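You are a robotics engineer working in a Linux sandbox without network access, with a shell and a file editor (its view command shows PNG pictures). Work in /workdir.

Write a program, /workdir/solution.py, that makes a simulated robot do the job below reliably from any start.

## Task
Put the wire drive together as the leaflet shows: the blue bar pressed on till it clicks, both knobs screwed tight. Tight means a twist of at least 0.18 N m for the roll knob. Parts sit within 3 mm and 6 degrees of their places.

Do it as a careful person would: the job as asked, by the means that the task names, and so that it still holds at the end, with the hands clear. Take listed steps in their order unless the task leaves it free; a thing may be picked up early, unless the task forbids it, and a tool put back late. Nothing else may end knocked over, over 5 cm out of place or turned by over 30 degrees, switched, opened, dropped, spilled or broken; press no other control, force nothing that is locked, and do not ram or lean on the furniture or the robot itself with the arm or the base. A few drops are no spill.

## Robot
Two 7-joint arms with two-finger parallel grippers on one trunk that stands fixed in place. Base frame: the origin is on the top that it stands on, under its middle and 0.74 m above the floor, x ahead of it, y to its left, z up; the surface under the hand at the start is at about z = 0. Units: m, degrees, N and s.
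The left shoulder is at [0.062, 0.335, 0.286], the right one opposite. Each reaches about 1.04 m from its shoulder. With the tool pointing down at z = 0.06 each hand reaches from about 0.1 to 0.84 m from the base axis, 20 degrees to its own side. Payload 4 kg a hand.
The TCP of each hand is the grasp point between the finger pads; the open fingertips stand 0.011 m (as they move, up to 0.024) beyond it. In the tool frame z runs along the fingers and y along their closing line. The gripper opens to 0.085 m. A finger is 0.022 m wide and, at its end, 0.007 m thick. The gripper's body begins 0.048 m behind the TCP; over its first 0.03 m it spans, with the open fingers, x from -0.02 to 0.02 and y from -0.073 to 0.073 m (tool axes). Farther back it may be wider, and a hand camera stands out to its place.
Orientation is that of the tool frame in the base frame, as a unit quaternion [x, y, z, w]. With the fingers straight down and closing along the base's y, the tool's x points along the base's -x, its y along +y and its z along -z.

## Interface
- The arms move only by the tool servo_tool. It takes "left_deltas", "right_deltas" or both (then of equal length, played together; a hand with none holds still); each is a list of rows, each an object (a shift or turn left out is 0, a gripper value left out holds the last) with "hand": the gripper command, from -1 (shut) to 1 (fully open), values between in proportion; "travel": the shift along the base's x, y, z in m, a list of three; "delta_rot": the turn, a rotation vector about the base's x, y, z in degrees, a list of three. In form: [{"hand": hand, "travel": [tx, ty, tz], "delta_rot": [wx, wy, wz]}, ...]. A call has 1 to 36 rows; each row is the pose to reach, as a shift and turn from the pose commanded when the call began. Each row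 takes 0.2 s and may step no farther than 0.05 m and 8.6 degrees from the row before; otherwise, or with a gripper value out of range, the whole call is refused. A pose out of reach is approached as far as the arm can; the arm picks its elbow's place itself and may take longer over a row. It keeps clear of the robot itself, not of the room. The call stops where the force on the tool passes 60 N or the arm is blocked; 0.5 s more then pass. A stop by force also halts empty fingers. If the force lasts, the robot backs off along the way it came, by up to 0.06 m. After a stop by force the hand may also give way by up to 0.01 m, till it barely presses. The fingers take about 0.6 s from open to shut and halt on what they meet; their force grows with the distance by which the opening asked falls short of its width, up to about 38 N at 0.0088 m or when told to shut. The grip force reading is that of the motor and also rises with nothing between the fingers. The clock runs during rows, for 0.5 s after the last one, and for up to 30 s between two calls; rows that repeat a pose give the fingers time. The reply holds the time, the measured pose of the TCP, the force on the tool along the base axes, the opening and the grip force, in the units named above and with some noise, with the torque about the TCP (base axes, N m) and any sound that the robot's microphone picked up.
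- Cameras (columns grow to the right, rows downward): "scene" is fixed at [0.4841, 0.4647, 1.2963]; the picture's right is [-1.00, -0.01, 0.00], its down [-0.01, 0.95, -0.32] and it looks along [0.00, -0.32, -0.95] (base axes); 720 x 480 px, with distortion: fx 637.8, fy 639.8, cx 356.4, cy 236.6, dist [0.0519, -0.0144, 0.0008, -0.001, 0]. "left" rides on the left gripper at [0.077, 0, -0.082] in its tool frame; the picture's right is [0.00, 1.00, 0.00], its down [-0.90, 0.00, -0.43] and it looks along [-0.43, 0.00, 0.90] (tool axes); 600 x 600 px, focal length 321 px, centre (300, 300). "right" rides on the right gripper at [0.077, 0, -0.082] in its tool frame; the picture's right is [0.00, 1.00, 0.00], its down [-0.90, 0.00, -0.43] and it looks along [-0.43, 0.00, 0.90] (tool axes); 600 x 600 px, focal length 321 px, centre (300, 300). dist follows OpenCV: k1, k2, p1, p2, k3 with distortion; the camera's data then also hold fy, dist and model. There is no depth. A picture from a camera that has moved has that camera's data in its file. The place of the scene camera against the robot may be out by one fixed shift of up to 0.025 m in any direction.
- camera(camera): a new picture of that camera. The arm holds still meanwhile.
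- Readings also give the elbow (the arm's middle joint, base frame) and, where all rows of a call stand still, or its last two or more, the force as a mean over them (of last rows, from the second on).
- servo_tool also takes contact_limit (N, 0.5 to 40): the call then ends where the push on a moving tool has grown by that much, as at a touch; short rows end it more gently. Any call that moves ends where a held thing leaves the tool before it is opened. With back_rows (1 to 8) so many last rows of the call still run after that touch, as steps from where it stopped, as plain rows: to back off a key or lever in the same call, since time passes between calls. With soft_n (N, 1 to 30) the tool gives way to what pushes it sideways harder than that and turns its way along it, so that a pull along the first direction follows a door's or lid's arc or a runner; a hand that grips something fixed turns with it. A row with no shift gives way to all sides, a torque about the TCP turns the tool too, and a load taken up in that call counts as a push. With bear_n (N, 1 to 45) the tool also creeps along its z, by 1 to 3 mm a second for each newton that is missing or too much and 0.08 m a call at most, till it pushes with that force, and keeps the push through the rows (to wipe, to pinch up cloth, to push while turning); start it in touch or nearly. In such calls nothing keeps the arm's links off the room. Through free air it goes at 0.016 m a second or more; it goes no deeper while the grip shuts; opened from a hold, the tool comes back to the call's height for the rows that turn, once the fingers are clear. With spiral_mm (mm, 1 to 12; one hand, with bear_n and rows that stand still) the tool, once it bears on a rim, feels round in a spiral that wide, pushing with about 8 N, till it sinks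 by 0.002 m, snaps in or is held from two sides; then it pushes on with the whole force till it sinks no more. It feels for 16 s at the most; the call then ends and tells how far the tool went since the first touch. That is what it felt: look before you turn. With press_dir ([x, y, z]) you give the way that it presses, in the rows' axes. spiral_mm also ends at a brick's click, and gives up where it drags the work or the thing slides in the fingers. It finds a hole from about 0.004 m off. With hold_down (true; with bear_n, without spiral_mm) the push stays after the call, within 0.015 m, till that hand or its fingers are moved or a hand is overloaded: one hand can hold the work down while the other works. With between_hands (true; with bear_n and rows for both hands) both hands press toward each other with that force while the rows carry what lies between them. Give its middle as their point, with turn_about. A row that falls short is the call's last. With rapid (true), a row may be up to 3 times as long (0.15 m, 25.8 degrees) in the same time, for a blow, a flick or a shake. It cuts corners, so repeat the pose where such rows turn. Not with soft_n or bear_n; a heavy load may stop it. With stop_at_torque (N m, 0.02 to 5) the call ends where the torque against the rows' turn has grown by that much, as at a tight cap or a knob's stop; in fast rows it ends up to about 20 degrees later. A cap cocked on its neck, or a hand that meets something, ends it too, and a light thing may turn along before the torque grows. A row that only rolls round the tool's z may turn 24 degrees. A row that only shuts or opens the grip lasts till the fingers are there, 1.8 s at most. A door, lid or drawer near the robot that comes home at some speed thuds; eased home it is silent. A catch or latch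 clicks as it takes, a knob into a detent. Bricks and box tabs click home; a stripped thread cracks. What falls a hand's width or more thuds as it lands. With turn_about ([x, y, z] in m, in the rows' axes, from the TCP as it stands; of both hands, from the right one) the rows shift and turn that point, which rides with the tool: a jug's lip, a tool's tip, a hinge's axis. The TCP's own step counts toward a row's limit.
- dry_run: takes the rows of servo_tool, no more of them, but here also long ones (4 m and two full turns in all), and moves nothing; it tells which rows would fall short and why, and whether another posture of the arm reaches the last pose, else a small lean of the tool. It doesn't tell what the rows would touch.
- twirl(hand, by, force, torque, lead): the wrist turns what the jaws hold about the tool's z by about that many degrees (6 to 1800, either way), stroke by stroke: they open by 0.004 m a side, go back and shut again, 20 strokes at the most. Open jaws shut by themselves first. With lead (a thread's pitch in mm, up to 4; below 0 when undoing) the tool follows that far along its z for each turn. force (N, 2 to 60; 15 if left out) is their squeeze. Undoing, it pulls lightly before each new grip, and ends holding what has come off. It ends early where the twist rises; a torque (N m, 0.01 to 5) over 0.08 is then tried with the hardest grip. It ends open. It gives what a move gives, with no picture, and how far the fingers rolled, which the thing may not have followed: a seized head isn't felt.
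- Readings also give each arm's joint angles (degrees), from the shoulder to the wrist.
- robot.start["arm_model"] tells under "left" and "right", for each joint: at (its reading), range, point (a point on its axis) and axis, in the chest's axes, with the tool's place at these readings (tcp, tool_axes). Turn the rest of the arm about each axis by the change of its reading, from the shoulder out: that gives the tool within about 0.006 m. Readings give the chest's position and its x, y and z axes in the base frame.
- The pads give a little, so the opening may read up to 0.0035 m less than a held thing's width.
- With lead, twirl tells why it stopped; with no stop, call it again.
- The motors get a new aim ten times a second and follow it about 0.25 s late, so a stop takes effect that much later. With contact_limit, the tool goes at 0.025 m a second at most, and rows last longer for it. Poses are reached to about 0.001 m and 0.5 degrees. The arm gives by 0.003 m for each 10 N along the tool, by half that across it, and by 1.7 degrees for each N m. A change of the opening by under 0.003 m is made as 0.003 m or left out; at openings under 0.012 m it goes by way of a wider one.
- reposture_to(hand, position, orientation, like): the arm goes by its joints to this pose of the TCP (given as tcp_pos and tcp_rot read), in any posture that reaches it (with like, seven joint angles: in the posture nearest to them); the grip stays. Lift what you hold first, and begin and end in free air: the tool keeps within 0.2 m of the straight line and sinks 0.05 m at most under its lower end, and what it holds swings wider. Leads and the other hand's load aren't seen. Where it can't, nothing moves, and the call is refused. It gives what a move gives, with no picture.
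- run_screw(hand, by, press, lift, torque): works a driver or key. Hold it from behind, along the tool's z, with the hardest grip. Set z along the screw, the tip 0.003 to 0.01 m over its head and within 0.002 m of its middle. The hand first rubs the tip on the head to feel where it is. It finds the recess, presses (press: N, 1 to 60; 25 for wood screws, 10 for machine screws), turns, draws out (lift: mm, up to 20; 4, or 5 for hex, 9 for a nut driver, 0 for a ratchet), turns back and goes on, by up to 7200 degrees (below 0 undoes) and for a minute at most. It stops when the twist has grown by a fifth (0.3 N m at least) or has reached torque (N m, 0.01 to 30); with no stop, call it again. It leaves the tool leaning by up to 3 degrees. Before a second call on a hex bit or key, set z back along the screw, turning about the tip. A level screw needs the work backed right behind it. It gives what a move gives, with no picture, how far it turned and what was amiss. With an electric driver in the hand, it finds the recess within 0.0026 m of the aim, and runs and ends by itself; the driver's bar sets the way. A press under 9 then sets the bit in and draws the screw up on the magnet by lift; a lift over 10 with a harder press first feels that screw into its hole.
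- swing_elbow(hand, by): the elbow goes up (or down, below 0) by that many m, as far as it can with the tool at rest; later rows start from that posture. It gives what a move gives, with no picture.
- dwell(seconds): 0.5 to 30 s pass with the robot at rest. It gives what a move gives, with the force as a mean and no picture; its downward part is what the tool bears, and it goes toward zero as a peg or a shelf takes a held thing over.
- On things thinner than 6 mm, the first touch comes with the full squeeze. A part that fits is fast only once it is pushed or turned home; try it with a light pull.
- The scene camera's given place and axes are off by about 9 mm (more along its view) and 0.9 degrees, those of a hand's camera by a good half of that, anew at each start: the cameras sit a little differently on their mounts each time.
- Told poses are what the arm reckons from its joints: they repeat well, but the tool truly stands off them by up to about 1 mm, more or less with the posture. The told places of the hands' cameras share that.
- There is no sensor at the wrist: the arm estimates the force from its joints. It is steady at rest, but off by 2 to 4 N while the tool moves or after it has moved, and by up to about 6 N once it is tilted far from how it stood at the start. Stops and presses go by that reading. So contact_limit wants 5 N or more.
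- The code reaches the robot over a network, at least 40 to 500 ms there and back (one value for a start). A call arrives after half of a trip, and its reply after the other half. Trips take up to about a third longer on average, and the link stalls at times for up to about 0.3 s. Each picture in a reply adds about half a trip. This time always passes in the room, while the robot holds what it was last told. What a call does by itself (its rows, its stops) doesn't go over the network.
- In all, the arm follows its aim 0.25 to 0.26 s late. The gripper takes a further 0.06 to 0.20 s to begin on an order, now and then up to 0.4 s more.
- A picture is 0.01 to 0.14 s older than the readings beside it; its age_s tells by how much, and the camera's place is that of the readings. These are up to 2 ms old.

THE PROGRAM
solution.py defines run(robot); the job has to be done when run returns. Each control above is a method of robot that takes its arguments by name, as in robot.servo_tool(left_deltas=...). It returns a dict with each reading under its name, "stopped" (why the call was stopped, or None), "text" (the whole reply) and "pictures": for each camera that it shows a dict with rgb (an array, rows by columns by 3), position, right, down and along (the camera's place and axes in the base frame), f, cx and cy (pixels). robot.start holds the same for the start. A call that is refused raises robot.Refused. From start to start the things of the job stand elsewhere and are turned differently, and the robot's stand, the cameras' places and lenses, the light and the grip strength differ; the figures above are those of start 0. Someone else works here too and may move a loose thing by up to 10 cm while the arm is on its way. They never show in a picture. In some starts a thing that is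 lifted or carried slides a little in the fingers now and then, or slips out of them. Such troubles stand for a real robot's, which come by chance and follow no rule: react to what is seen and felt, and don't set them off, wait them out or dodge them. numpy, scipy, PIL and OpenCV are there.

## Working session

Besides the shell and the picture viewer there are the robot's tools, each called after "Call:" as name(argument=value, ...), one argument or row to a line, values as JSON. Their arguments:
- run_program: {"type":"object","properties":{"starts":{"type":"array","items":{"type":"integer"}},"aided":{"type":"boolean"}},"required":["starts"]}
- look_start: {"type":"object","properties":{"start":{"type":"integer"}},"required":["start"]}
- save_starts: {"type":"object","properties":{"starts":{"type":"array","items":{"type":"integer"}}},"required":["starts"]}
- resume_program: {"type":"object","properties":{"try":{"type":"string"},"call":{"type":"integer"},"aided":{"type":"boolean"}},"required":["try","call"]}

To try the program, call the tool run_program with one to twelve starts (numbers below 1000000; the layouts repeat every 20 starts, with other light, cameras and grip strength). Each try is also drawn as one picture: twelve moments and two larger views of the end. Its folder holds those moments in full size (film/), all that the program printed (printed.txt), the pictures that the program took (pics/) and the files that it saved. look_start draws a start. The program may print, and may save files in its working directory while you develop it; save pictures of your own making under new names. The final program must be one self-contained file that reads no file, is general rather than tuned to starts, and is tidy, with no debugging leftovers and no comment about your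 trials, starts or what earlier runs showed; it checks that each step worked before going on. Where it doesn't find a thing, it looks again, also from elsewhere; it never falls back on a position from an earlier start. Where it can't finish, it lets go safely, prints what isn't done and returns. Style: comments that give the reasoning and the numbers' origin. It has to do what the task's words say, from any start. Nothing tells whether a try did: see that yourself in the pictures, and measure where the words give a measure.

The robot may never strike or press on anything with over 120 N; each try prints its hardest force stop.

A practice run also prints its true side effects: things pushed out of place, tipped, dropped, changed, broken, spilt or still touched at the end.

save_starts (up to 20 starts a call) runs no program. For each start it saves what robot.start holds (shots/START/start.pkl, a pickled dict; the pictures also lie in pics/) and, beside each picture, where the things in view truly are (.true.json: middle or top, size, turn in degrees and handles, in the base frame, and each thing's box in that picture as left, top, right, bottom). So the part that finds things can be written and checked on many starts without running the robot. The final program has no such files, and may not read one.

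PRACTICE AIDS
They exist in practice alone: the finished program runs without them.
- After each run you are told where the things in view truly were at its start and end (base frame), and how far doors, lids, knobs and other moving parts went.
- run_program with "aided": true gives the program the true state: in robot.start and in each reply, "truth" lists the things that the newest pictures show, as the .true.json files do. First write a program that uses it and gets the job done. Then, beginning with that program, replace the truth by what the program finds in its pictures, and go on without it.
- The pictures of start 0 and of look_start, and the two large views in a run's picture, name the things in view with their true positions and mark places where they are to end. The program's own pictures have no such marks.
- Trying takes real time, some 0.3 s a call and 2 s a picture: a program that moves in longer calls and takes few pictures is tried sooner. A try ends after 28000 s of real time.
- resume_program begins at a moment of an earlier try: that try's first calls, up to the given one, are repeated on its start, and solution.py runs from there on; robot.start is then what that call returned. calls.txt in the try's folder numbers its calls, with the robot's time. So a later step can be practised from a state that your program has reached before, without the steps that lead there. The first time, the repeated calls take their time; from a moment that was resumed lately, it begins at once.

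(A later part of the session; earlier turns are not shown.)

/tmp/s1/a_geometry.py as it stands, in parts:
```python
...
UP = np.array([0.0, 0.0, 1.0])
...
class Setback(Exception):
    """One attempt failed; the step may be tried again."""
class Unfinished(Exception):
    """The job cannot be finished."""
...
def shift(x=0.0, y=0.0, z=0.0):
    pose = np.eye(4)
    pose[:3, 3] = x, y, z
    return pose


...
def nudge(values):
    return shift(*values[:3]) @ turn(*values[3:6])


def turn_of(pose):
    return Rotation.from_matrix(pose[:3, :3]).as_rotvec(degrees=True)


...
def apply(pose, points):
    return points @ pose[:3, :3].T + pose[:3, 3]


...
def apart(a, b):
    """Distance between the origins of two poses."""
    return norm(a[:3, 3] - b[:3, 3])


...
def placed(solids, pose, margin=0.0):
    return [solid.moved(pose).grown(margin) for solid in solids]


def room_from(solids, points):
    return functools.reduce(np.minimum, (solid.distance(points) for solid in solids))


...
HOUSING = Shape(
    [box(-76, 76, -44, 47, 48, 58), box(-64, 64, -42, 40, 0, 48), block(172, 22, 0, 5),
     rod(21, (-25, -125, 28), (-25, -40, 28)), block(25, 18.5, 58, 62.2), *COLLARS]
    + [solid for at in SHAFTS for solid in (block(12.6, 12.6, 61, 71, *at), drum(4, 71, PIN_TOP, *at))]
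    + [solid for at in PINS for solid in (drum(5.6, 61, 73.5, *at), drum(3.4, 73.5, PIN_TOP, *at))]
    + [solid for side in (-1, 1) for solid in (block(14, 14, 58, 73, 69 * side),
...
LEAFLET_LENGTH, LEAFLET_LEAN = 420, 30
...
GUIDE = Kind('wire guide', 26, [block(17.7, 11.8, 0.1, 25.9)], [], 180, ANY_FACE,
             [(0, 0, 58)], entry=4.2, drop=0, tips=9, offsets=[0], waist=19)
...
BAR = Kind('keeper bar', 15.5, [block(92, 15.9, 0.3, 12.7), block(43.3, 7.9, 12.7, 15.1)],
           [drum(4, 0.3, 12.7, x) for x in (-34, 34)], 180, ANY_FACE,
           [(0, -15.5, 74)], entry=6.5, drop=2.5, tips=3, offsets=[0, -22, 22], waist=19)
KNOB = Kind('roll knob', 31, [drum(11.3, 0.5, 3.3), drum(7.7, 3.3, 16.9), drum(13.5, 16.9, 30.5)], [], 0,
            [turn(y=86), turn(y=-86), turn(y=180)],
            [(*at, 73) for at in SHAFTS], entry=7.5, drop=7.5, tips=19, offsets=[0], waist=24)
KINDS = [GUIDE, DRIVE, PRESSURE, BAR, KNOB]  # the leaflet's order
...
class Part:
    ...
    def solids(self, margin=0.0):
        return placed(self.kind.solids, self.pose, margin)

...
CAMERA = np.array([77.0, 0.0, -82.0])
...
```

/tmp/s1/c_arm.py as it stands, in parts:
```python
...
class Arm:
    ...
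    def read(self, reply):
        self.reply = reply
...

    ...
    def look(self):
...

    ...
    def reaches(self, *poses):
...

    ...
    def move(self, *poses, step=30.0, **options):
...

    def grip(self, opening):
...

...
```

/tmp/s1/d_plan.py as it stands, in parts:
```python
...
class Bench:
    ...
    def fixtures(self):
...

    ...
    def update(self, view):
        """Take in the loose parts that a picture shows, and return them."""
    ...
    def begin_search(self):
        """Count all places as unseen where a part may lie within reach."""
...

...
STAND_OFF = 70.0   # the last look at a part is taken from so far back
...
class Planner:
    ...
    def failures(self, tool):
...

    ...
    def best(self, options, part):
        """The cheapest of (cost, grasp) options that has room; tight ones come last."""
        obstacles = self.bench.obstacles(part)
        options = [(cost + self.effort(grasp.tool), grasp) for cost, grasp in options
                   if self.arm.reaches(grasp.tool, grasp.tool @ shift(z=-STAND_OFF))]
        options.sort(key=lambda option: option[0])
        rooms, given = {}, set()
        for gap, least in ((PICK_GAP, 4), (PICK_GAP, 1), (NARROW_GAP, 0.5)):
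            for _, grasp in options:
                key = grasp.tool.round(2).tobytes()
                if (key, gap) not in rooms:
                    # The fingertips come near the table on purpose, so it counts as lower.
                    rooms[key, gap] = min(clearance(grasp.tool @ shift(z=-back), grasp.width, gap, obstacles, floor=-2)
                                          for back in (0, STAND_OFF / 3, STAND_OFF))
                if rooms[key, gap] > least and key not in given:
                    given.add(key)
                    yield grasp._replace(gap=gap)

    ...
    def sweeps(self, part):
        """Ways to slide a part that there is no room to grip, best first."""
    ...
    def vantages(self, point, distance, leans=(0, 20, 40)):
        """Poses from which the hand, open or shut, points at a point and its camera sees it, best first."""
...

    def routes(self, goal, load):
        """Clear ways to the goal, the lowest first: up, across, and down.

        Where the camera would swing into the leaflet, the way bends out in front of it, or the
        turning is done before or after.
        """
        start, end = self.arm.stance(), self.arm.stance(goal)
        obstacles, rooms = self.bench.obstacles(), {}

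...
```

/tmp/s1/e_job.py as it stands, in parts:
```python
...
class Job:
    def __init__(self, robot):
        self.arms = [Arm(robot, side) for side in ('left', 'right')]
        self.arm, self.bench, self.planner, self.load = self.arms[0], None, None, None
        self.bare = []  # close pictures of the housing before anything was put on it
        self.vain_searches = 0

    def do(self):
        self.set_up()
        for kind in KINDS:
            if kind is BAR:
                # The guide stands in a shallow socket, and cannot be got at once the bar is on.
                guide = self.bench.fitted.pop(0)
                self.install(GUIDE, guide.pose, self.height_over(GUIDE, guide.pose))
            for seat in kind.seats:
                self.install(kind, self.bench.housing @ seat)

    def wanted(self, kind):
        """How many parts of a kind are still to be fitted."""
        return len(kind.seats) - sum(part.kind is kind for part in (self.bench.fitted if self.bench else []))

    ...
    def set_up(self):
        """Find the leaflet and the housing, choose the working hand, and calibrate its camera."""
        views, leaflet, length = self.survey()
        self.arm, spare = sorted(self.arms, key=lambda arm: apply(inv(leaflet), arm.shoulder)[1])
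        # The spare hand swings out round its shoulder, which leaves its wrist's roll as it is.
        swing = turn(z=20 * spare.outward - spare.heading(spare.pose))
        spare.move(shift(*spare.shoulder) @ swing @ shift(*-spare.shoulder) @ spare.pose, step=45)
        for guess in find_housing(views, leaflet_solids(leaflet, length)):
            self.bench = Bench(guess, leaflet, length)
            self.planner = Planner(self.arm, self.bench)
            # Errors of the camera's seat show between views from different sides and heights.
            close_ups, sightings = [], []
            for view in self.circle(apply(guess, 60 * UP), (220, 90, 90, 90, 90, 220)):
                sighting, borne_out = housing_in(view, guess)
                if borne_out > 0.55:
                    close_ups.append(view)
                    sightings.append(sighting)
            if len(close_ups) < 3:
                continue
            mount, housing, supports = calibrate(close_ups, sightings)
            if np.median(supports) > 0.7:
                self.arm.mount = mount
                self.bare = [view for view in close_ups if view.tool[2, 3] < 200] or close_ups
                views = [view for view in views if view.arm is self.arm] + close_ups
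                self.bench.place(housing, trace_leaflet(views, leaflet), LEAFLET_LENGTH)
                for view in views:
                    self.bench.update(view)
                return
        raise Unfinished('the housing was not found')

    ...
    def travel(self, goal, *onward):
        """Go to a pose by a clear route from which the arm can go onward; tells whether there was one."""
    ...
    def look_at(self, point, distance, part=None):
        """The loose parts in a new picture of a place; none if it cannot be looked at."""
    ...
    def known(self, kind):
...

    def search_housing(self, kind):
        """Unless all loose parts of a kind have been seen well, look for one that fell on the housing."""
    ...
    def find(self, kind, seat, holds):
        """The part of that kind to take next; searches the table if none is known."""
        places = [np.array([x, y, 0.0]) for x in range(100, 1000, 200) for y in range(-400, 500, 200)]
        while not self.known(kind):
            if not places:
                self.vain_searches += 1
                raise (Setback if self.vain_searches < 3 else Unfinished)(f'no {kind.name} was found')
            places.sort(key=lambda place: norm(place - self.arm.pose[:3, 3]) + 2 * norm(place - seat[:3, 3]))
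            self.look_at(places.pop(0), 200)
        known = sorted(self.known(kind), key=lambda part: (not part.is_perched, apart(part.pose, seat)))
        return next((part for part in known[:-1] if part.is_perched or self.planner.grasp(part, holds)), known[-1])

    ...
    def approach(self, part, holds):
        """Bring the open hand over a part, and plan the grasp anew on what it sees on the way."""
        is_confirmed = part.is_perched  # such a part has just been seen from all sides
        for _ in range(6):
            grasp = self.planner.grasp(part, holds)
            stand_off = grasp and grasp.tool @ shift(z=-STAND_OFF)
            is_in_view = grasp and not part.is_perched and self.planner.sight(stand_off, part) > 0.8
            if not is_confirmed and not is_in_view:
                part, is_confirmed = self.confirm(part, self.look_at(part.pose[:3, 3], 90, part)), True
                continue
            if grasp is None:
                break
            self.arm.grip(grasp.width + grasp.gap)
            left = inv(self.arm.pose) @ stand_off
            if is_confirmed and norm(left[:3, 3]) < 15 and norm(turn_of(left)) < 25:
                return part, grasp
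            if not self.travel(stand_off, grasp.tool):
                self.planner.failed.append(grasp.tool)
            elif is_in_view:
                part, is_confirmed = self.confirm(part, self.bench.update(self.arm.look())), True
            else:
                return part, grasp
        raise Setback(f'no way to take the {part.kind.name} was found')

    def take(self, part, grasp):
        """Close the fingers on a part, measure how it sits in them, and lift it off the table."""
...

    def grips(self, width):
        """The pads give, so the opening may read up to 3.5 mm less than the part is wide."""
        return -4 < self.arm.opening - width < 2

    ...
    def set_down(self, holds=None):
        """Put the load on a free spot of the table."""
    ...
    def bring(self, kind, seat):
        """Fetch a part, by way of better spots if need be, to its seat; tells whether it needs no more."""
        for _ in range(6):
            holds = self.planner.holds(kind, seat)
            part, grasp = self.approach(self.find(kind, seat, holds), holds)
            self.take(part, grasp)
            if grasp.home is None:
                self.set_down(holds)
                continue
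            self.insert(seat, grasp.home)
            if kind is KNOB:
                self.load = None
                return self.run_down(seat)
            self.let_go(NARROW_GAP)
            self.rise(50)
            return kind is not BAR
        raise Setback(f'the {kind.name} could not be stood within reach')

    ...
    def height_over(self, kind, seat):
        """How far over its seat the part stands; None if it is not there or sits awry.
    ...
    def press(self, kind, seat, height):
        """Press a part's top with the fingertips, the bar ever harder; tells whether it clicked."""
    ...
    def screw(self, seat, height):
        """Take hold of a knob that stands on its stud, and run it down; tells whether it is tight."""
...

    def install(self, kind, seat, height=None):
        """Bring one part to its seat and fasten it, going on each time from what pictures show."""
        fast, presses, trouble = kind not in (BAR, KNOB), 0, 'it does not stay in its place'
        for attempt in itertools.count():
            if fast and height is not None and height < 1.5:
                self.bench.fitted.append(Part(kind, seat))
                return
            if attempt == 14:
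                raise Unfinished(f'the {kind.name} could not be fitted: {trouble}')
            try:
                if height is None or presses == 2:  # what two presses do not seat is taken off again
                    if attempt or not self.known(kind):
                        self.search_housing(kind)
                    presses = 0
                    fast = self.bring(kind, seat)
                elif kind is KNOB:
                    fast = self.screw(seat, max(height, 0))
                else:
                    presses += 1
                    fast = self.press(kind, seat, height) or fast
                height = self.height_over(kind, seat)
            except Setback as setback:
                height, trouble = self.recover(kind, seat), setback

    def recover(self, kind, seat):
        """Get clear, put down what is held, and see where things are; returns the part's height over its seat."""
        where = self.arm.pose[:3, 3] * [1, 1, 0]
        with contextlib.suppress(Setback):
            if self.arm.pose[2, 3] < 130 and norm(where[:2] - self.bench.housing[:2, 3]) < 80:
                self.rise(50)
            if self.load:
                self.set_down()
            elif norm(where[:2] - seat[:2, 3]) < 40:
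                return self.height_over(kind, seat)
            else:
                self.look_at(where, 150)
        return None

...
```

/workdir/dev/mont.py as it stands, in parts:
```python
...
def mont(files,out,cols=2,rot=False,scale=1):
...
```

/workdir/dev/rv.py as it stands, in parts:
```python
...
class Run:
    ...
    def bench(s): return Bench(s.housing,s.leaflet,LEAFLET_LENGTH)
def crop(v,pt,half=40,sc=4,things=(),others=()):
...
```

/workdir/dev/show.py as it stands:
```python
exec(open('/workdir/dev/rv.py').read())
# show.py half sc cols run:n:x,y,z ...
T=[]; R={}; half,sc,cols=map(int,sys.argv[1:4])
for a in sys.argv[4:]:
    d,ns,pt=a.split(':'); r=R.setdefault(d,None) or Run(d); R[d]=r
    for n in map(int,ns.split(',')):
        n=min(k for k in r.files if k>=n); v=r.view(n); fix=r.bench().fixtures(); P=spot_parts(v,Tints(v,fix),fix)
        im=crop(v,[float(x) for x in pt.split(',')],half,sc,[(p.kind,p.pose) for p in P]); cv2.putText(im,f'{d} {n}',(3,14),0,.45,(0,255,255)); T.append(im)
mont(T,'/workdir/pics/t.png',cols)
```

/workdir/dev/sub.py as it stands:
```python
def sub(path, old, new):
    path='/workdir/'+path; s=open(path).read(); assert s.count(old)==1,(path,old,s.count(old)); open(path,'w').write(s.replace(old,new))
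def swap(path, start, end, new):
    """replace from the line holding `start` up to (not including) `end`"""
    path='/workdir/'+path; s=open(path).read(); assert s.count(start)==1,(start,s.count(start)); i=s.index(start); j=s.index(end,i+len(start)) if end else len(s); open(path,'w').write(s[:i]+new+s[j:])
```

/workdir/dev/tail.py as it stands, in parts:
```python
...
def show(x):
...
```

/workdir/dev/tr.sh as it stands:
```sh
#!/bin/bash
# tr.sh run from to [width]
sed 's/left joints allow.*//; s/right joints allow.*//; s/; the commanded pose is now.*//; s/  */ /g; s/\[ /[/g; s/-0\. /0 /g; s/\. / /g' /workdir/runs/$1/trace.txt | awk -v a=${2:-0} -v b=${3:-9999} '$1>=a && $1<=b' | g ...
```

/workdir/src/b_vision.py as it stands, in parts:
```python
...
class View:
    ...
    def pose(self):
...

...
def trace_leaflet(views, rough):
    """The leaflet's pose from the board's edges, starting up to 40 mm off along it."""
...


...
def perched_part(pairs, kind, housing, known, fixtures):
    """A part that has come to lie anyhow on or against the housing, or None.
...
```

```bash
cd /workdir; python3 - <<'E'
exec(open('dev/sub.py').read())
J='src/e_job.py'
swap(J,"        self.vain_searches = 0\n","    def wanted(",'''        self.vain_searches = 0
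        self.is_guide_in_doubt = False

    def do(self):
        self.set_up()
        for kind in KINDS:
            self.is_guide_in_doubt |= kind is BAR  # the last chance to get at it
            for seat in kind.seats:
                self.install(kind, self.bench.housing @ seat)
        self.mind_guide()

''')
sub(J,'''                self.bare = [view for view in close_ups if view.tool[2, 3] < 200] or close_ups
                views = [view for view in views if view.arm is self.arm] + close_ups
                self.bench.place(housing, trace_leaflet(views, leaflet), LEAFLET_LENGTH)
                for view in views:
''','''                views = [view for view in views if view.arm is self.arm] + close_ups
                self.bench.place(housing, trace_leaflet(views, leaflet), LEAFLET_LENGTH)
                flanks = [self.arm.look() for tool in self.planner.flank_views() if self.travel(tool)]
                self.bare = [view for view in close_ups if view.tool[2, 3] < 200] + flanks
                for view in views + flanks:
''')
swap(J,"        places = [np.array([x, y, 0.0]) for x in range(100, 1000, 200)","        known = sorted(self.known(kind)",'''        self.bench.begin_search()
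        while not self.known(kind):
            places = self.bench.unseen
            if not len(places):
                self.vain_searches += 1
                raise (Setback if self.vain_searches < 3 else Unfinished)(f'no {kind.name} was found')
            place = places[np.argmin(norm(places - self.arm.pose[:3, 3], axis=1) + 2 * norm(places - seat[:3, 3], axis=1))]
            self.bench.unseen = places[norm(places - place, axis=1) > 60]
            self.look_at(place, 200 - 40 * self.vain_searches, Part(kind, shift(*place[:2]) @ kind.rests[0]))
''')
sub(J,'''        """Bring the open hand over a part, and plan the grasp anew on what it sees on the way."""''',
'''        """Bring the open hand over a part, planning anew on what it sees; the grasp is None if there is no room."""''')
sub(J,'''            if grasp is None:
                break
''','''            if grasp is None:
                return part, None
''')
sub(J,'''    def grips(self, width):''','''    def sweep(self, part):
        """Slide a part out of a tight place with the shut fingertips, and see where it has got to."""
        self.arm.grip(0)
        for tool, way, is_on_top in itertools.islice(self.planner.sweeps(part), 6):
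            if self.travel(tool @ shift(z=-STAND_OFF), tool, shift(*way) @ tool):
                break
        else:
            raise Setback(f'there is no room to grip or slide the {part.kind.name}')
        self.planner.failed.append(tool)  # if it takes a second sweep, that should be another one
        self.bench.loose.remove(part)
        self.arm.move(tool @ shift(z=-50), tool, step=4, contact_limit=6)
        if is_on_top:
            self.arm.move(self.arm.pose, shift(*way) @ self.arm.pose, step=4, bear_n=6, press_dir=[0, 0, -1])
        elif apart(self.arm.pose, tool) < 6:
            self.arm.move(shift(*way) @ self.arm.pose, step=4, contact_limit=10)
        self.arm.move(self.arm.pose @ shift(z=-STAND_OFF), step=15)
        self.look_at(part.pose[:3, 3] + way, 120, Part(part.kind, shift(*way) @ part.pose))
        self.search_housing(part.kind)

    def grips(self, width):''')
swap(J,'''        for _ in range(6):
            holds = self.planner.holds(kind, seat)''','''            if grasp.home is None:
                self.set_down(holds)''','''        for _ in range(8):
            if kind is not GUIDE and not any(part.is_perched for part in self.bench.loose):
                self.mind_guide()
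            holds = self.planner.holds(kind, seat)
            if not holds:
                raise Unfinished(f'there is no room for the fingers at the place of the {kind.name}')
            part, grasp = self.approach(self.find(kind, seat, holds), holds)
            if grasp is None:
                self.sweep(part)
                continue
            self.take(part, grasp)
''')
swap(J,"    def install(self, kind, seat, height=None):","    def recover(",'''    def install(self, kind, seat, may_be_there=False):
        """Bring one part to its seat and fasten it, going on each time from what pictures show."""
        height, fast, presses, trouble = None, kind not in (BAR, KNOB), 0, 'it does not stay in its place'
        for attempt in range(15):
            try:
                if may_be_there and not attempt:
                    pass
                elif height is None or presses == 2:  # what two presses do not seat is taken off again
                    if attempt or not self.known(kind):
                        self.search_housing(kind)
                    presses = 0
                    fast = self.bring(kind, seat)
                elif kind is KNOB:
                    fast = self.screw(seat, max(height, 0))
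                else:
                    presses += 1
                    fast = self.press(kind, seat, height) or fast
                height = self.height_over(kind, seat)
            except Setback as setback:
                self.is_guide_in_doubt |= kind is not GUIDE
                height, trouble = self.recover(kind, seat), setback
            if fast and height is not None and height < 1.5:
                self.bench.fitted.append(Part(kind, seat))
                return
        raise Unfinished(f'the {kind.name} could not be fitted: {trouble}')

    def mind_guide(self):
        """The guide only stands in a shallow socket, so after a mishap it is checked and put right."""
        if self.is_guide_in_doubt:
            self.is_guide_in_doubt = False
            guide = next(part for part in self.bench.fitted if part.kind is GUIDE)
            self.bench.fitted.remove(guide)
            self.install(GUIDE, guide.pose, may_be_there=True)

''')
P='src/d_plan.py'
sub(P,'''    def routes(self, goal, load):''','''    def flank_views(self):
        """Poses from which the camera sees the housing's flanks and under its plate, from each corner."""
        for x, y in ((80, 60), (-80, 60), (-80, -90), (80, -90)):
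            corner = apply(self.bench.housing, np.array([x, y, 20.0]))
            outside = apply(self.bench.housing, np.array([3 * x, 3 * y, 200.0]))
            tools = self.vantages(corner, 140, (0, 20))
            yield from sorted(tools, key=lambda tool: norm(apply(tool, CAMERA) - outside))[:1]

    def routes(self, goal, load):''')
sub(P,'''                   if self.arm.reaches(grasp.tool, grasp.tool @ shift(z=-STAND_OFF))]
''','''                   if self.arm.reaches(grasp.tool, grasp.tool @ shift(z=-STAND_OFF))
                   and self.failures(grasp.tool) < 2]
''')
E
cat /tmp/d3.log; dev/key.sh 024_start213 0 999 170 | tail -40
```

```text
192 take <drive roll P[513.6 34.8 64 -1.3 1.1 -154.7] d3.9> G(T[513.8 34.9 88.5 -0.3 0.6 115.3] w36+10 stage) 
197 follow-> False t363 T[424.3 0.1 76 -0.1 0.3 110.2] stopped in row 10 (left hand): the held thing left the tool
197 !! the drive roll slipped out
200 approach <drive roll P[424.9 4.1 6 0 0 20.4] d1.3> 
204 take <drive roll P[425 4.1 6 0 0 19.9] d1.5> G(T[423.6 7.8 27.1 0 0 109.9] w36+10 direct) 
223 height_over-> -0.09  
223 install pressure roll P[615.5 -15.9 67 0 0 -0.1] 
223 approach <pressure roll P[589.4 108.3 6 0 0 0 ] d0.8> 
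226 take <pressure roll P[588.9 108.5 6 0 0 -8.6] d1.5> G(T[591.3 112.9 27.5 0 0 -118.6] w30+10 direct) 
231 DROPPED T[589.6 137.4 114.3 0.4 0.1 143.3]
231 !! the pressure roll slipped out
234 approach <pressure roll P[576.9 169.4 6 0 0 9.4] d1.2> 
238 take <pressure roll P[576.7 169.6 6 0 0 -8.3] d1.4> G(T[581.1 167.2 27.5 0 0 151.7] w30+10 direct) 
243 follow-> False t432 T[586.2 152.5 111.3 0.2 -0.1 148.7] stopped in row 5 (left hand): the held thing left the tool
243 !! the pressure roll slipped out
246 approach <pressure roll P[617 225.9 6 0 0 0 ] d1.2> 
250 take <pressure roll P[617 225.7 6 0 0 -7.6] d1.4> G(T[621.4 223.4 27.5 0 0 152.4] w30+10 direct) 
269 height_over-> -0.40  
269 install pressure roll P[547.5 -15.8 67 0 0 -0.1] 
269 approach <pressure roll P[307.5 -150.8 6 0 0 9.5] d1.2> 
273 take <pressure roll P[307.6 -150.6 6 0 0 8.5] d1.4> G(T[312 -148.2 27.5 0 0 -151.5] w30+10 direct) 
279 DROPPED T[527.1 -32.5 116 0.3 -0.1 110.7]
279 !! the pressure roll slipped out
289 height_over-> None  
303 approach <pressure roll P[511.8 -34.9 63.7 -0.3 -0.5 24.9] d3.7> 
306 take <pressure roll P[511.8 -34.9 63.7 -0.3 -0.5 24.9] d3.7> G(T[511.6 -34.8 88.7 -0.3 -0.5 54.9] w30+10 stage) 
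315 approach <pressure roll P[424.5 -0.5 6 0 0 5.3] d1.5> 
318 take <pressure roll P[424.4 -0.4 6 0 0 -3.4] d1.5> G(T[421.7 -4.6 27.5 0 0 56.6] w30+10 direct) 
337 height_over-> -0.51  
346 height_over-> -0.21  
346 install wire guide P[581.5 -0.4 71 0 0 -0.1] -0.21 
346 install keeper bar P[581.5 -15.9 81.8 0 0 -0.1] 
346 approach <keeper bar P[261.2 13.8 7.8 0 0 159.8] d1.2> 
350 take <keeper bar P[261.9 13.8 7.8 0 0 159.7] d1.5> G(T[282.6 6.2 27.1 0 0 159.7] w16+10 direct) 
356 DROPPED T[604.6 -14.9 119.1 0.1 -0.2 -179.7]
356 !! the keeper bar slipped out
366 height_over-> None  
431 !! no keeper bar was found
498 !! no keeper bar was found
565 !! Unfinished no keeper bar was found
```

```bash
cd /workdir; python3 - <<'E'
exec(open('dev/sub.py').read())
J='src/e_job.py'
sub(J,"if kind is not GUIDE and not any(part.is_perched","if kind not in (GUIDE, KNOB) and not any(part.is_perched")
E
ls runs/024_start213; cat runs/024_start213/printed.txt | tail -20; python3 dev/show.py 150 1 4 024_start213:358,361,364,367,369,371,373,375:581,0,60
```

```text
calls.txt
film
film.png
log.pkl
pics
printed.txt
solution.py
trace.txt
Stopped: no keeper bar was found. Not done: keeper bar, roll knob
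565 calls, 929 s; ['the wire guide slipped out', 'the fingers missed the drive roll', 'the drive roll slipped out', 'the drive roll is not where it was', 'the pressure roll slipped out', 'the keeper bar slipped out', 'no keeper bar was found', 'Unfinished no keeper bar was found']
```

View /workdir/pics/t.png

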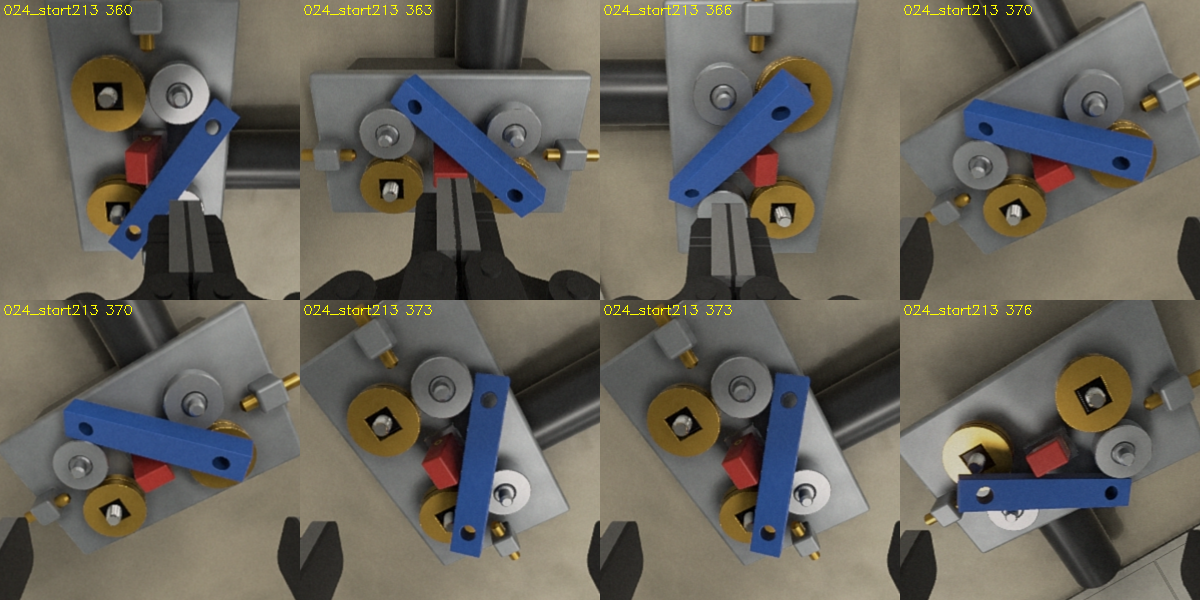

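```bash
cd /workdir; cat dev/t_r.py; ls dev; grep -n "perched_part" runs/02[3-6]*/trace.txt | cut -c1-150 | head -60; cat /tmp/d3.log
```

```text
exec(open('/workdir/dev/rv.py').read())
for a in sys.argv[1:]:
    d,ns=a.split(':'); r=Run(d)
    for n in map(int,ns.split(',')):
        name,k,rep=r.tape[n-1]; s=r.side
        print(d,n,name,{x:y for x,y in k.items() if 'deltas' not in x},len(k.get(s+'_deltas',[])),np.array(k[s+'_deltas'][-1].get('travel',0))*1000 if s+'_deltas' in k else '')
        print('   ',[l[:260] for l in rep['text'].split('\n') if not l.startswith(('right' if s=='left' else 'left','chest','time')) and not l.startswith((s+'_tcp_rot',s+'_torque',s+'_gr'))])
ba0.py
both.sh
data.py
fit0.py
head0.py
head1.py
head2.py
key.sh
kin.py
lib.py
mkset.py
mont.py
rv.py
set.pkl
show.py
sub.py
t1.py
t2.py
t_b.py
t_bar.py
t_base.py
t_c.py
t_cal.py
t_chg.py
t_cmp.py
t_col.py
t_dim.py
t_dim2.py
t_edge.py
t_g.py
t_h.py
t_hand.py
t_k.py
t_k2.py
t_leaf.py
t_leaf2.py
t_leaf3.py
t_nw.py
t_ov.py
t_palm.py
t_per.py
t_plan.py
t_plan2.py
t_plan3.py
t_r.py
t_reg.py
t_score.py
t_seat.py
t_see.py
t_set.py
t_slip.py
t_spot.py
t_spot2.py
t_survey.py
t_tight.py
t_tq.py
t_why.py
tail.py
tr.sh
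runs/023_start206/trace.txt:213:136      perched_part-> <drive roll P[570.   35.2  75.2   3.5  63.3 142.3] d3.4> . (5s cpu)
runs/023_start206/trace.txt:485:302      perched_part-> <pressure roll P[482.5   3.   78.3  10.1  -2.4 -68.1] d3.6> . (5s cpu)
runs/023_start207/trace.txt:161: 99      perched_part-> None . (9s cpu)
runs/023_start207/trace.txt:350:223      perched_part-> <pressure roll P[598.4 -25.4  63.2  -1.6  -1.6  76.3] d3.7> . (5s cpu)
runs/023_start207/trace.txt:389:253      perched_part-> <pressure roll P[598.8 -25.2  63.2  -0.7  -1.4 100.8] d3.6> . (5s cpu)
runs/023_start207/trace.txt:450:289      perched_part-> None . (8s cpu)
runs/023_start207/trace.txt:552:354      perched_part-> None . (8s cpu)
runs/023_start207/trace.txt:596:382      perched_part-> None . (8s cpu)
runs/023_start207/trace.txt:626:401      perched_part-> None . (8s cpu)
runs/023_start207/trace.txt:656:420      perched_part-> None . (9s cpu)
runs/023_start207/trace.txt:702:451      perched_part-> <pressure roll P[477.2  -8.8  79.6   0.6  -0.4 -52.4] d3.7> . (5s cpu)
runs/023_start208/trace.txt:535:318      perched_part-> <keeper bar P[425.9 -16.7  42.7  14.9 -54.   16.2] d3.5> . (5s cpu)
runs/023_start209/trace.txt:94: 67      perched_part-> <wire guide T[534.8 -19.4  70.8   0.9  -0.5 -24.3] d3.8> . (4s cpu)
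runs/023_start209/trace.txt:603:365      perched_part-> <roll knob P[365.9  59.6  14.8   0.8  -2.6 -48.8] d3.1> . (6s cpu)
runs/023_start211/trace.txt:300:171      perched_part-> None . (9s cpu)
runs/023_start211/trace.txt:335:193      perched_part-> None . (9s cpu)
runs/023_start211/trace.txt:633:364      perched_part-> None . (8s cpu)
runs/023_start224/trace.txt:608:366      perched_part-> None . (8s cpu)
runs/023_start224/trace.txt:642:388      perched_part-> None . (10s cpu)
runs/023_start224/trace.txt:671:407      perched_part-> None . (8s cpu)
runs/023_start224/trace.txt:792:472      perched_part-> None . (8s cpu)
runs/023_start224/trace.txt:913:537      perched_part-> None . (9s cpu)
runs/024_start212/trace.txt:220:133      perched_part-> None . (11s cpu)
runs/024_start212/trace.txt:266:167      perched_part-> None . (11s cpu)
runs/024_start212/trace.txt:351:216      perched_part-> None . (11s cpu)
runs/024_start212/trace.txt:398:250      perched_part-> <pressure roll P[ 552.     1.3   75.8   44.7   29.6 -126.7] d3.6> . (10s cpu)
runs/024_start212/trace.txt:511:316      perched_part-> None . (9s cpu)
runs/024_start212/trace.txt:557:350      perched_part-> None . (8s cpu)
runs/024_start212/trace.txt:678:414      perched_part-> None . (10s cpu)
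runs/024_start212/trace.txt:799:478      perched_part-> None . (11s cpu)
runs/024_start213/trace.txt:187:115      perched_part-> <drive roll T[ 630.5  131.2    6.6    1.1   -0.9 -132.8] d3.7> . (7s cpu)
runs/024_start213/trace.txt:307:189      perched_part-> <drive roll P[ 513.6   34.8   64.    -1.3    1.1 -154.7] d3.9> . (12s cpu)
runs/024_start213/trace.txt:506:303      perched_part-> <pressure roll P[511.8 -34.9  63.7  -0.3  -0.5  24.9] d3.7> . (10s cpu)
runs/024_start213/trace.txt:617:380      perched_part-> None . (6s cpu)
runs/024_start213/trace.txt:741:447      perched_part-> None . (7s cpu)
runs/024_start213/trace.txt:865:514      perched_part-> None . (6s cpu)
runs/024_start214/trace.txt:169:112      perched_part-> None . (8s cpu)
runs/024_start214/trace.txt:236:156      perched_part-> None . (11s cpu)
runs/024_start214/trace.txt:284:192      perched_part-> None . (10s cpu)
runs/024_start214/trace.txt:456:293      perched_part-> None . (10s cpu)
runs/024_start214/trace.txt:505:324      perched_part-> None . (8s cpu)
runs/024_start214/trace.txt:561:364      perched_part-> None . (9s cpu)
runs/024_start214/trace.txt:591:385      perched_part-> None . (11s cpu)
runs/024_start214/trace.txt:721:458      perched_part-> None . (11s cpu)
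runs/024_start214/trace.txt:752:477      perched_part-> None . (11s cpu)
runs/024_start214/trace.txt:882:550      perched_part-> None . (9s cpu)
runs/024_start214/trace.txt:913:569      perched_part-> None . (9s cpu)
runs/024_start225/trace.txt:162:102      perched_part-> <drive roll P[226.1 -20.4  76.4  81.6 -39.8  15.1] d3.8> . (11s cpu)
runs/024_start225/trace.txt:382:230      perched_part-> <pressure roll P[263.5   8.5  64.    0.9  -1.  149.4] d3.6> . (10s cpu)
runs/024_start225/trace.txt:536:321      perched_part-> None . (9s cpu)
runs/024_start225/trace.txt:720:434      perched_part-> None . (6s cpu)
runs/024_start225/trace.txt:842:516      perched_part-> None . (10s cpu)
runs/024_start225/trace.txt:947:580      perched_part-> None . (9s cpu)
runs/024_start225/trace.txt:992:612      perched_part-> None . (12s cpu)
runs/026_start309/trace.txt:131: 90      perched_part-> None . (7s cpu)
runs/026_start309/trace.txt:251:156      perched_part-> None . (9s cpu)
runs/026_start310/trace.txt:204:124      perched_part-> None . (9s cpu)
runs/026_start310/trace.txt:288:180      perched_part-> None . (9s cpu)
runs/026_start310/trace.txt:339:216      perched_part-> None . (9s cpu)
runs/026_start310/trace.txt:466:285      perched_part-> None . (9s cpu)
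```

```bash
cd /workdir; cat > dev/t_pp.py <<'E'
exec(open('/workdir/dev/rv.py').read())
# t_pp.py [-v] RUN[:n] ... : replay perched_part calls
cv2.setNumThreads(1); K={k.name:k for k in KINDS}; V='-v' in sys.argv; T=[]
_f=fit_pose
def fit_pose(v,k,p,*a,**kw):
    r=_f(v,k,p,*a,**kw)
    if V: print('   ',len(v),(inv(H)@p)[:3,3].round(1),'->',(inv(H)@r[0])[:3,3].round(1),turn_of(r[0]).round(),round(r[1],2))
    return r
def calls(r):
    fitted={}; cur=None
    for l in r.trace:
        m=re.search(r'^ *\d+ +install (.*?) P\[(.*?)\]',l)
        if m: cur=(m[1],nudge([float(x) for x in m[2].split()])); fitted[m[1],m[2]]=cur
        m=re.search(r'search_housing (.*?) *$',l)
        if m: kind=m[1]
        if 'perched_part->' in l:
            last=[f for f in fitted.values() if f[0]==kind][-1]
            yield int(l[:4]),K[kind],[Part(K[a],p) for a,p in fitted.values() if p is not last[1] and not (a==kind and apart(p,last[1])<1)],l.split('->')[1]
for a in [x for x in sys.argv[1:] if x!='-v']:
    d,*ns=a.split(':')
    for d in sorted(glob.glob('runs/'+d)):
      r=Run(d); H=r.housing; first=int(next(l for l in r.trace if ' install ' in l)[:4])
      bare=[v for v in (r.view(n) for n in r.files if r.close[0]<=n<=first) if v.tool[2,3]<200]
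      for n,kind,fitted,was in calls(r):
        if ns and str(n) not in ns[0].split(','): continue
        b=r.bench(); b.fitted=fitted; after=[r.view(k) for k in r.files if n-4*len(bare)<k<=n]
        pairs=[(o,v) for o in bare for v in [x for x in after if apart(x.tool,o.tool)<3 and norm(turn_of(inv(x.tool)@o.tool))<2][-1:]]
        for _,v in pairs: b.update(v)
        t0=time.process_time(); p=perched_part(pairs,kind,b.housing,b.solids(),b.fixtures())
        print(os.path.basename(d),n,kind.name,len(pairs),'|',p and (p.pose[:3,3].round(1),turn_of(p.pose).round(),round(p.trust,2)),f'{time.process_time()-t0:.0f}s','| was',was[:70],flush=True)
        if ns:
            for _,v in pairs: T.append(crop(v,p.pose[:3,3] if p else apply(H,50*UP),75 if p else 150,2 if p else 1,[(kind,p.pose)] if p else []))
if T: mont(T,'pics/t.png',4)
E
OMP_NUM_THREADS=1 python3 dev/t_pp.py -v 024_start213:380; cat /tmp/d3.log
```

```text
Traceback (most recent call last):
  File "/workdir/dev/t_pp.py", line 24, in <module>
    for n,kind,fitted,was in calls(r):
                             ~~~~~^^^
  File "/workdir/dev/t_pp.py", line 18, in calls
    yield int(l[:4]),K[kind],[Part(K[a],p) for a,p in fitted.values() if p is not last[1] and not (a==kind and apart(p,last[1])<1)],l.split('->')[1]
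                     ~^^^^^^
KeyError: ' drive roll'
```

```bash
cd /workdir; sed -i "s/r'^ \*\\\\d+ +install (.\*?) P/r'^ *\\\\d+ +install +(.*?) P/; s/r'search_housing (.\*?) \*\$'/r'search_housing +(.*?) *\$'/" dev/t_pp.py; grep -n "re.search" dev/t_pp.py; OMP_NUM_THREADS=1 python3 dev/t_pp.py -v 024_start213:380; cat /tmp/d3.log
```

```text
12:        m=re.search(r'^ *\d+ +install +(.*?) P\[(.*?)\]',l)
14:        m=re.search(r'search_housing +(.*?) *$',l)
024_start213 380 keeper bar 0 | None 1s | was  None . (6s cpu)
numpy/_core/fromnumeric.py:3860: RuntimeWarning: Mean of empty slice.
  return _methods._mean(a, axis=axis, dtype=dtype,
numpy/_core/_methods.py:144: RuntimeWarning: invalid value encountered in scalar divide
  ret = ret.dtype.type(ret / rcount)
```

```bash
cd /workdir; dev/tr.sh 024_start213 10 36 150; dev/tr.sh 024_start213 366 381 150
```

```text
 11 follow-> True t14 T[439.9 -170.1 390.4 0 0 0 ] q7 154 w85.1 F[1.1, -2.2, 0.0] Tz-0.06 
 13 follow-> True t16 T[300.1 -170.2 390.3 0 0 0 ] q7 148 w85.1 F[2.4, -0.3, -0.7] Tz-0.05 
 14 find_leaflet-> [P[591.4 -151.5 0 0 0 -171 ], 468.02] 
 15 follow-> True t20 T[333 -434.2 390.1 0 0.3 -54.4] q7 146 w85.1 F[-0.6, -0.1, 0.1] Tz0.08 
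 15 find_housing-> [P[579 -4 0 0 0 0.], P[459 -91 0 0 0 100.], P[378 -142 0 0 0 60.]] (4s cpu)
 17 follow-> True t27 T[578.4 -3.8 279.7 0 0 60 ] q7 110 w85.1 F[-0.9, -0.6, -1.8] Tz0.0 
 20 follow-> True t29 T[579.3 -3.7 150.6 0.1 -0.1 59.9] q7 117 w85.1 F[-2.0, 1.0, 1.1] Tz0.08 
 23 follow-> True t33 T[578.9 -4.5 150.2 -0.1 0 150.1] q7 30 w85.1 F[-0.8, 0.6, 1.2] Tz0.01 
 26 follow-> True t37 T[579 -3.8 149.9 -0.1 -0.1 -119.9] q7 -58 w85.1 F[-0.2, 0.8, 2.4] Tz0.06 
 30 follow-> True t46 T[579.5 -3.5 150.3 0.1 0.5 -0.1] q7 174 w85.1 F[-0.6, 0.4, 0.6] Tz0.19 
 33 follow-> True t52 T[578.4 -4.3 280.3 0.3 0.3 150.1] q7 21 w85.1 F[0.6, 1.9, 0.2] Tz0.04 
 34 housing_in-> [P[576.5 0.6 3.9 0 0 0 ], 0.98] 
 34 housing_in-> [P[575.3 -0.1 5.5 0 0 0.1], 1.00] 
 34 housing_in-> [P[580.9 -6.4 5.3 0 0 0.1], 0.98] 
 34 housing_in-> [P[587.6 -0.8 5 0 0 0 ], 1.00] 
 34 housing_in-> [P[578.9 5.1 5.3 0 0 0.1], 1.00] 
 34 housing_in-> [P[580.6 -5.8 4.5 0 0 0 ], 1.00] 
 34 calibrate-> [P[-6.1 1 5.8 0.3 0.2 0.2], P[581.5 -0.4 0 0 0 -0.1], [0.98, 1.00, 0.98, 1.00, 0.99, 0.99]] 
 34 trace_leaflet-> P[601.6 -151.9 0 0 0 -171 ] 
 34 update-> [<roll knob P[518.4 254.9 15.5 0 0 0 ] d0.7>, <pressure roll P[592.4 106.4 6 0 0 -11.3] d0.7>, <drive roll P[734.6 128.9 6 0 0 -39.9] d0.
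 34 update-> [<drive roll P[344.5 -28.5 6 0 0 -6 ] d0.6>, <pressure roll P[592.5 106.2 6 0 0 -4.1] d0.6>, <roll knob P[518.6 254.7 15.5 0 0 0 ] d0.6>,
 34 update-> [<drive roll P[345.2 -28 6 0 0 -6.2] d0.6>, <keeper bar P[263.3 13.8 7.8 0 0 159.7] d0.6>, <pressure roll P[309.1 -150 6 0 0 7.9] d0.6>, 
 34 update-> [<pressure roll P[591.3 106.5 6 0 0 0 ] d0.8>, <wire guide P[746 19.1 13 0 0 40.5] d0.8>, <drive roll P[343.8 -28.1 6 0 0 -5.2] d0.8>, <d
 34 update-> [<drive roll P[733.4 129.3 6 0 0 -39 ] d0.9>, <pressure roll P[590.8 106.7 6 0 0 0 ] d0.9>, <roll knob P[690.2 220.7 15.5 0 0 0 ] d0.7>] 
 34 update-> [<pressure roll P[591.1 106.6 6 0 0 0 ] d1.1>, <wire guide P[746 19.3 13 0 0 40.9] d0.9>, <keeper bar T[265.4 13.8 7.7 0 0 -20 ] d0.6>] 
 34 update-> [<pressure roll P[591.5 106.5 6 0 0 -8.2] d1.2>, <wire guide P[746.4 19.1 13 0 0 45.9] d1.1>] 
 34 update-> [<pressure roll P[591.1 107 6 0 0 1.4] d1.2>, <roll knob P[690.8 221.2 15.5 0 0 0 ] d0.6>] 
 34 update-> [<drive roll P[733 128.3 6 0 0 -40.1] d0.8>, <wire guide P[746 18.8 13 0 0 40.5] d0.8>, <drive roll P[343.9 -28.3 6 0 0 -5.1] d0.7>, <rol
 34 install wire guide P[581.5 -0.4 71 0 0 -0.1] 
 34 find wire guide P[581.5 -0.4 71 0 0 -0.1] 
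 34 -> <wire guide P[746 18.8 13 0 0 40.5] d0.8> 
 34 approach <wire guide P[746 18.8 13 0 0 40.5] d0.8> 
 34 grasp-> G(T[743.8 21.4 29 -11.4 -9.7 130.5] w18+10 stage)  
 34 look_at [746 18.8 13 ] 90 <wire guide P[746 18.8 13 0 0 40.5] d0.8> 
 36 follow-> True t70 T[718.4 32.2 97.4 -8.4 -18.2 90.1] q7 102 w85.1 F[-0.4, 1.6, 1.2] Tz0.03 
366 fit P[581.4 -15.6 85.6 -0.5 -1.4 -0.3] moved [-0.09, 0.23, -0.63] [-0.5 -1.4 -0.2] s0.25
366 height_over-> None  
366 search_housing keeper bar 
369 follow-> True t635 T[578.9 -3.6 150 0.1 0.1 60.1] q7 115 w85.1 F[0.0, -1.9, 0.5] Tz-0.02 
372 follow-> True t638 T[579.3 -4.7 150.4 -0.1 0.1 149.9] q7 29 w85.1 F[0.8, -0.4, 1.2] Tz0.19 
375 follow-> True t642 T[579.3 -3.4 149.8 -0.2 -0.1 -119.9] q7 -59 w85.1 F[0.2, -1.5, 0.2] Tz0.16 
379 follow-> True t651 T[579.4 -3.3 150 -0.2 0.6 -0.2] q7 172 w85.1 F[3.2, -0.4, 1.1] Tz-0.02 
380 update-> [] 
380 update-> [] 
380 update-> [] 
380 update-> [] 
380 perched_part-> None  (6s cpu)
380 find keeper bar P[581.5 -15.9 81.8 0 0 -0.1] 
380 look_at [500 0 0.] 200 
```

```bash
cd /workdir; sed -i 's/if r.close\[0\]<=n<=first) if v.tool\[2,3\]<200/if 15<n<=first) if v.tool[2,3]<230/' dev/t_pp.py; OMP_NUM_THREADS=1 python3 dev/t_pp.py -v 024_start213:380; cat /tmp/d3.log
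```

```text
    1 [121.9 247.4   6. ] -> [122.1 249.1   6. ] [ 0. -0.  0.] 0.59
    1 [104.3 219.1  15. ] -> [104.6 217.3  15. ] [-2. 90.  2.] 0.42
    1 [121.6 247.8   6. ] -> [122.1 249.1   6. ] [ 0. -0. -0.] 0.58
    1 [116.5 238.   15. ] -> [115.9 236.3  15. ] [-49.  80.  49.] 0.52
    1 [108.2 219.9  15.5] -> [108.5 221.2  15.5] [ 0. -0. -0.] 0.89
    1 [109.4 224.9  13.4] -> [110.1 225.4  13.4] [-43.  78.  46.] 0.49
    1 [112.7 232.3  13.4] -> [111.9 231.4  13.4] [ 54. -73.  58.] 0.4
    1 [109.4 223.5  15.5] -> [109.5 224.1  15.5] [ -0. 180.   0.] 0.47
    1 [126.3 242.8   6. ] -> [126.5 243.6   6. ] [-0.  0. -0.] 0.5
    1 [112.7 221.6  15. ] -> [113.  221.5  15. ] [-87.  56.  87.] 0.44
    1 [126.7 242.8   6. ] -> [126.5 243.6   6. ] [-0.  0. -0.] 0.5
    1 [117.7 232.8  15. ] -> [117.5 232.8  15. ] [-35.  85.  35.] 0.54
    1 [107.8 221.   15.5] -> [109.  221.5  15.5] [ 0. -0.  0.] 0.84
    1 [110.6 222.2  13.4] -> [110.9 223.   13.4] [-36.  81.  38.] 0.44
    1 [113.9 223.6  13.4] -> [113.7 223.8  13.4] [ 34. -81.  37.] 0.43
    1 [112.  223.2  15.5] -> [111.6 222.5  15.5] [  0. 180.   0.] 0.5
    4 [-10.1 -12.3  76.9] -> [ -9.6 -12.3  77.7] [161. -53. -30.] 0.95
    4 [-13.6 -10.2  77.3] -> [-12.3 -10.3  78.6] [161. -53. -29.] 0.5
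    4 [-22.5   0.4  83.4] -> [-22.6  -0.5  83.5] [-108.   48.   -7.] 0.38
    4 [-16.3  -6.4  95.2] -> [-17.   -6.1  96.1] [-48.  51.   4.] 0.4
    4 [ -7.6 -16.1  95.1] -> [ -7.  -16.7  95.1] [-44.  43.  -8.] 0.32
    4 [-22.1   1.   94.7] -> [-22.    1.   93.9] [-91.  59.   3.] 0.23
    4 [-11.4   0.4  94.9] -> [-11.2   0.2  95.3] [ -92. -114.  -87.] 0.3
    4 [-11.9   0.5  94.4] -> [-12.8   0.6  94.5] [ -94. -112.  -86.] 0.31
    4 [ 20.4 -47.3  55.2] -> [ 20.9 -47.1  53.9] [ 81.   7. -74.] 0.18
    4 [ 12.2 -51.   45.5] -> [ 11.  -51.4  46.1] [-44.  99.  79.] 0.22
    4 [ 15.7 -46.5  43.2] -> [ 15.3 -45.6  44.3] [-47.  93.  72.] 0.23
    4 [ 37.  -49.9  43.4] -> [ 36.6 -49.3  42.6] [-50. -81. -94.] 0.28
    4 [ 34.4 -50.5  48.8] -> [ 35.  -50.   47.5] [-46. -85. -98.] 0.23
    4 [ 34.4 -44.5  54.9] -> [ 34.4 -44.5  54.8] [-68. 103.  96.] 0.2
    4 [ 35.7 -46.7  45.8] -> [ 35.4 -47.4  44.6] [-55. -86. -96.] 0.24
024_start213 380 keeper bar 4 | (array([571.9, -12.7,  77.7]), array([161., -53., -30.]), np.float64(3.78)) 9s | was  None . (6s cpu)
```

```bash
cd /workdir; diff <(sed -n '/^def perched_part/,$p' runs/024_start213/solution.py | head -50) <(sed -n '/^def perched_part/,$p' src/b_vision.py) | head -60; cat /tmp/d3.log
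```

```text
12c12
<     room = functools.reduce(np.minimum, (solid.distance(spots) for solid in known))
---
>     room = room_from(known, spots)
45,50d44
< 
< 
< # ---------------------------------------------------------------------------- the arms
< 
< UPPER_ARM, FOREARM, WRIST_TO_TCP = 421.0, 314.0, 309.5  # from the robot's arm model
< MOST_ROLL = 150  # the last joint turns 175 either way; the elbow's own swing takes up the rest
```

```bash
cd /workdir; cat > /tmp/x.py <<'E'
exec(open('/workdir/dev/rv.py').read())
r=Run('024_start213'); b=r.bench(); steps=[(k,b.housing@s) for k in KINDS for s in k.seats]; b.fitted=[Part(*s) for s in steps[:5]]
p=nudge([571.9, -12.7,  77.7,161., -53., -30.]); c=apply(p,BAR.core)
for part in b.fitted: print(part.kind.name, room_from(part.solids(),c).min().round(1), room_from(part.solids(),apply(p,BAR.skin)).min().round(1))
print(room_from(placed(HOUSING.solids,b.housing),c).min(), len(c))
V=[r.view(n) for n in (370,373,376,380)]
T=[crop(v,p[:3,3],60,3,[(BAR,p),(GUIDE,b.fitted[0].pose,(0,255,255))]) for v in V]; mont(T,'pics/t.png',4)
E
OMP_NUM_THREADS=1 python3 /tmp/x.py
```

```text
wire guide 2.8 -1.2
drive roll 28.9 24.9
drive roll 8.4 3.1
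pressure roll 4.9 0.2
pressure roll 7.8 1.0
5.306579674944601 36
```

View /workdir/pics/t.png

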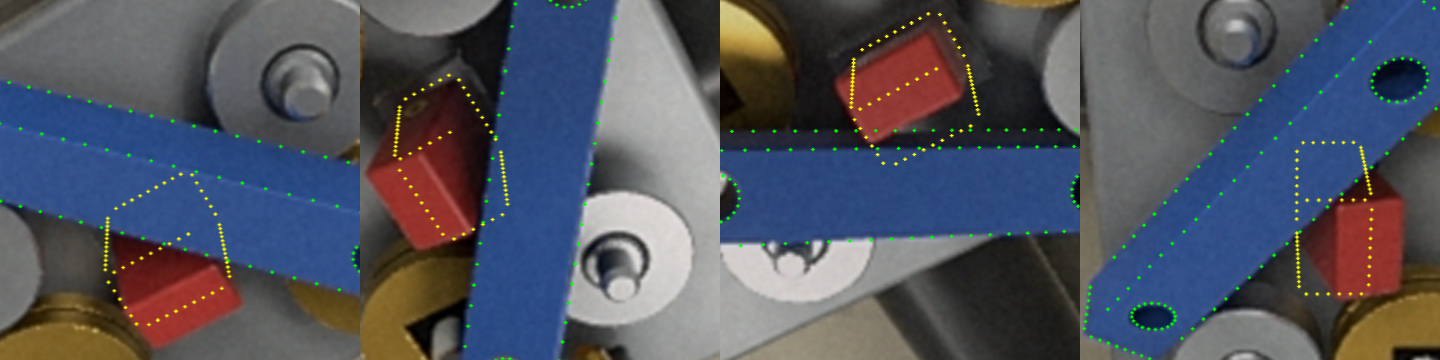

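```bash
cd /workdir; cat > /tmp/x.py <<'E'
exec(open('/workdir/dev/rv.py').read())
cv2.setNumThreads(1)
r=Run('024_start213'); b=r.bench(); steps=[(k,b.housing@s) for k in KINDS for s in k.seats]; b.fitted=[Part(*s) for s in steps[:5]]
B=[r.view(n) for n in r.files if 15<n<=34]; B=[v for v in B if v.tool[2,3]<200]
_r=np.random.default_rng
for ns in ((370,373,376,380),(437,440,443,447),(504,507,510,514)):
  V=[r.view(min(k for k in r.files if k>=n-1)) for n in ns]
  for seed in range(3):
    np.random.default_rng=lambda s: _r(seed)
    p=perched_part(list(zip(B,V)),BAR,b.housing,b.solids(),b.fixtures()); print(ns,seed,p and (p.pose[:3,3],p.trust),flush=True)
E
OMP_NUM_THREADS=1 python3 /tmp/x.py; cat /tmp/d3.log
```

```text
(370, 373, 376, 380) 0 (array([571.9, -12.7,  77.7]), np.float64(3.783203742269013))
(370, 373, 376, 380) 1 (array([571.9, -12.7,  77.7]), np.float64(3.783203742269013))
(370, 373, 376, 380) 2 (array([571.9, -12.7,  77.7]), np.float64(3.783203742269013))
(437, 440, 443, 447) 0 None
(437, 440, 443, 447) 1 (array([571.8, -13.2,  78.7]), np.float64(3.845155882295101))
(437, 440, 443, 447) 2 (array([571.8, -13.2,  78.7]), np.float64(3.845155882295101))
(504, 507, 510, 514) 0 None
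(504, 507, 510, 514) 1 (array([571.8, -13.3,  78.6]), np.float64(3.814751296287799))
(504, 507, 510, 514) 2 None
```

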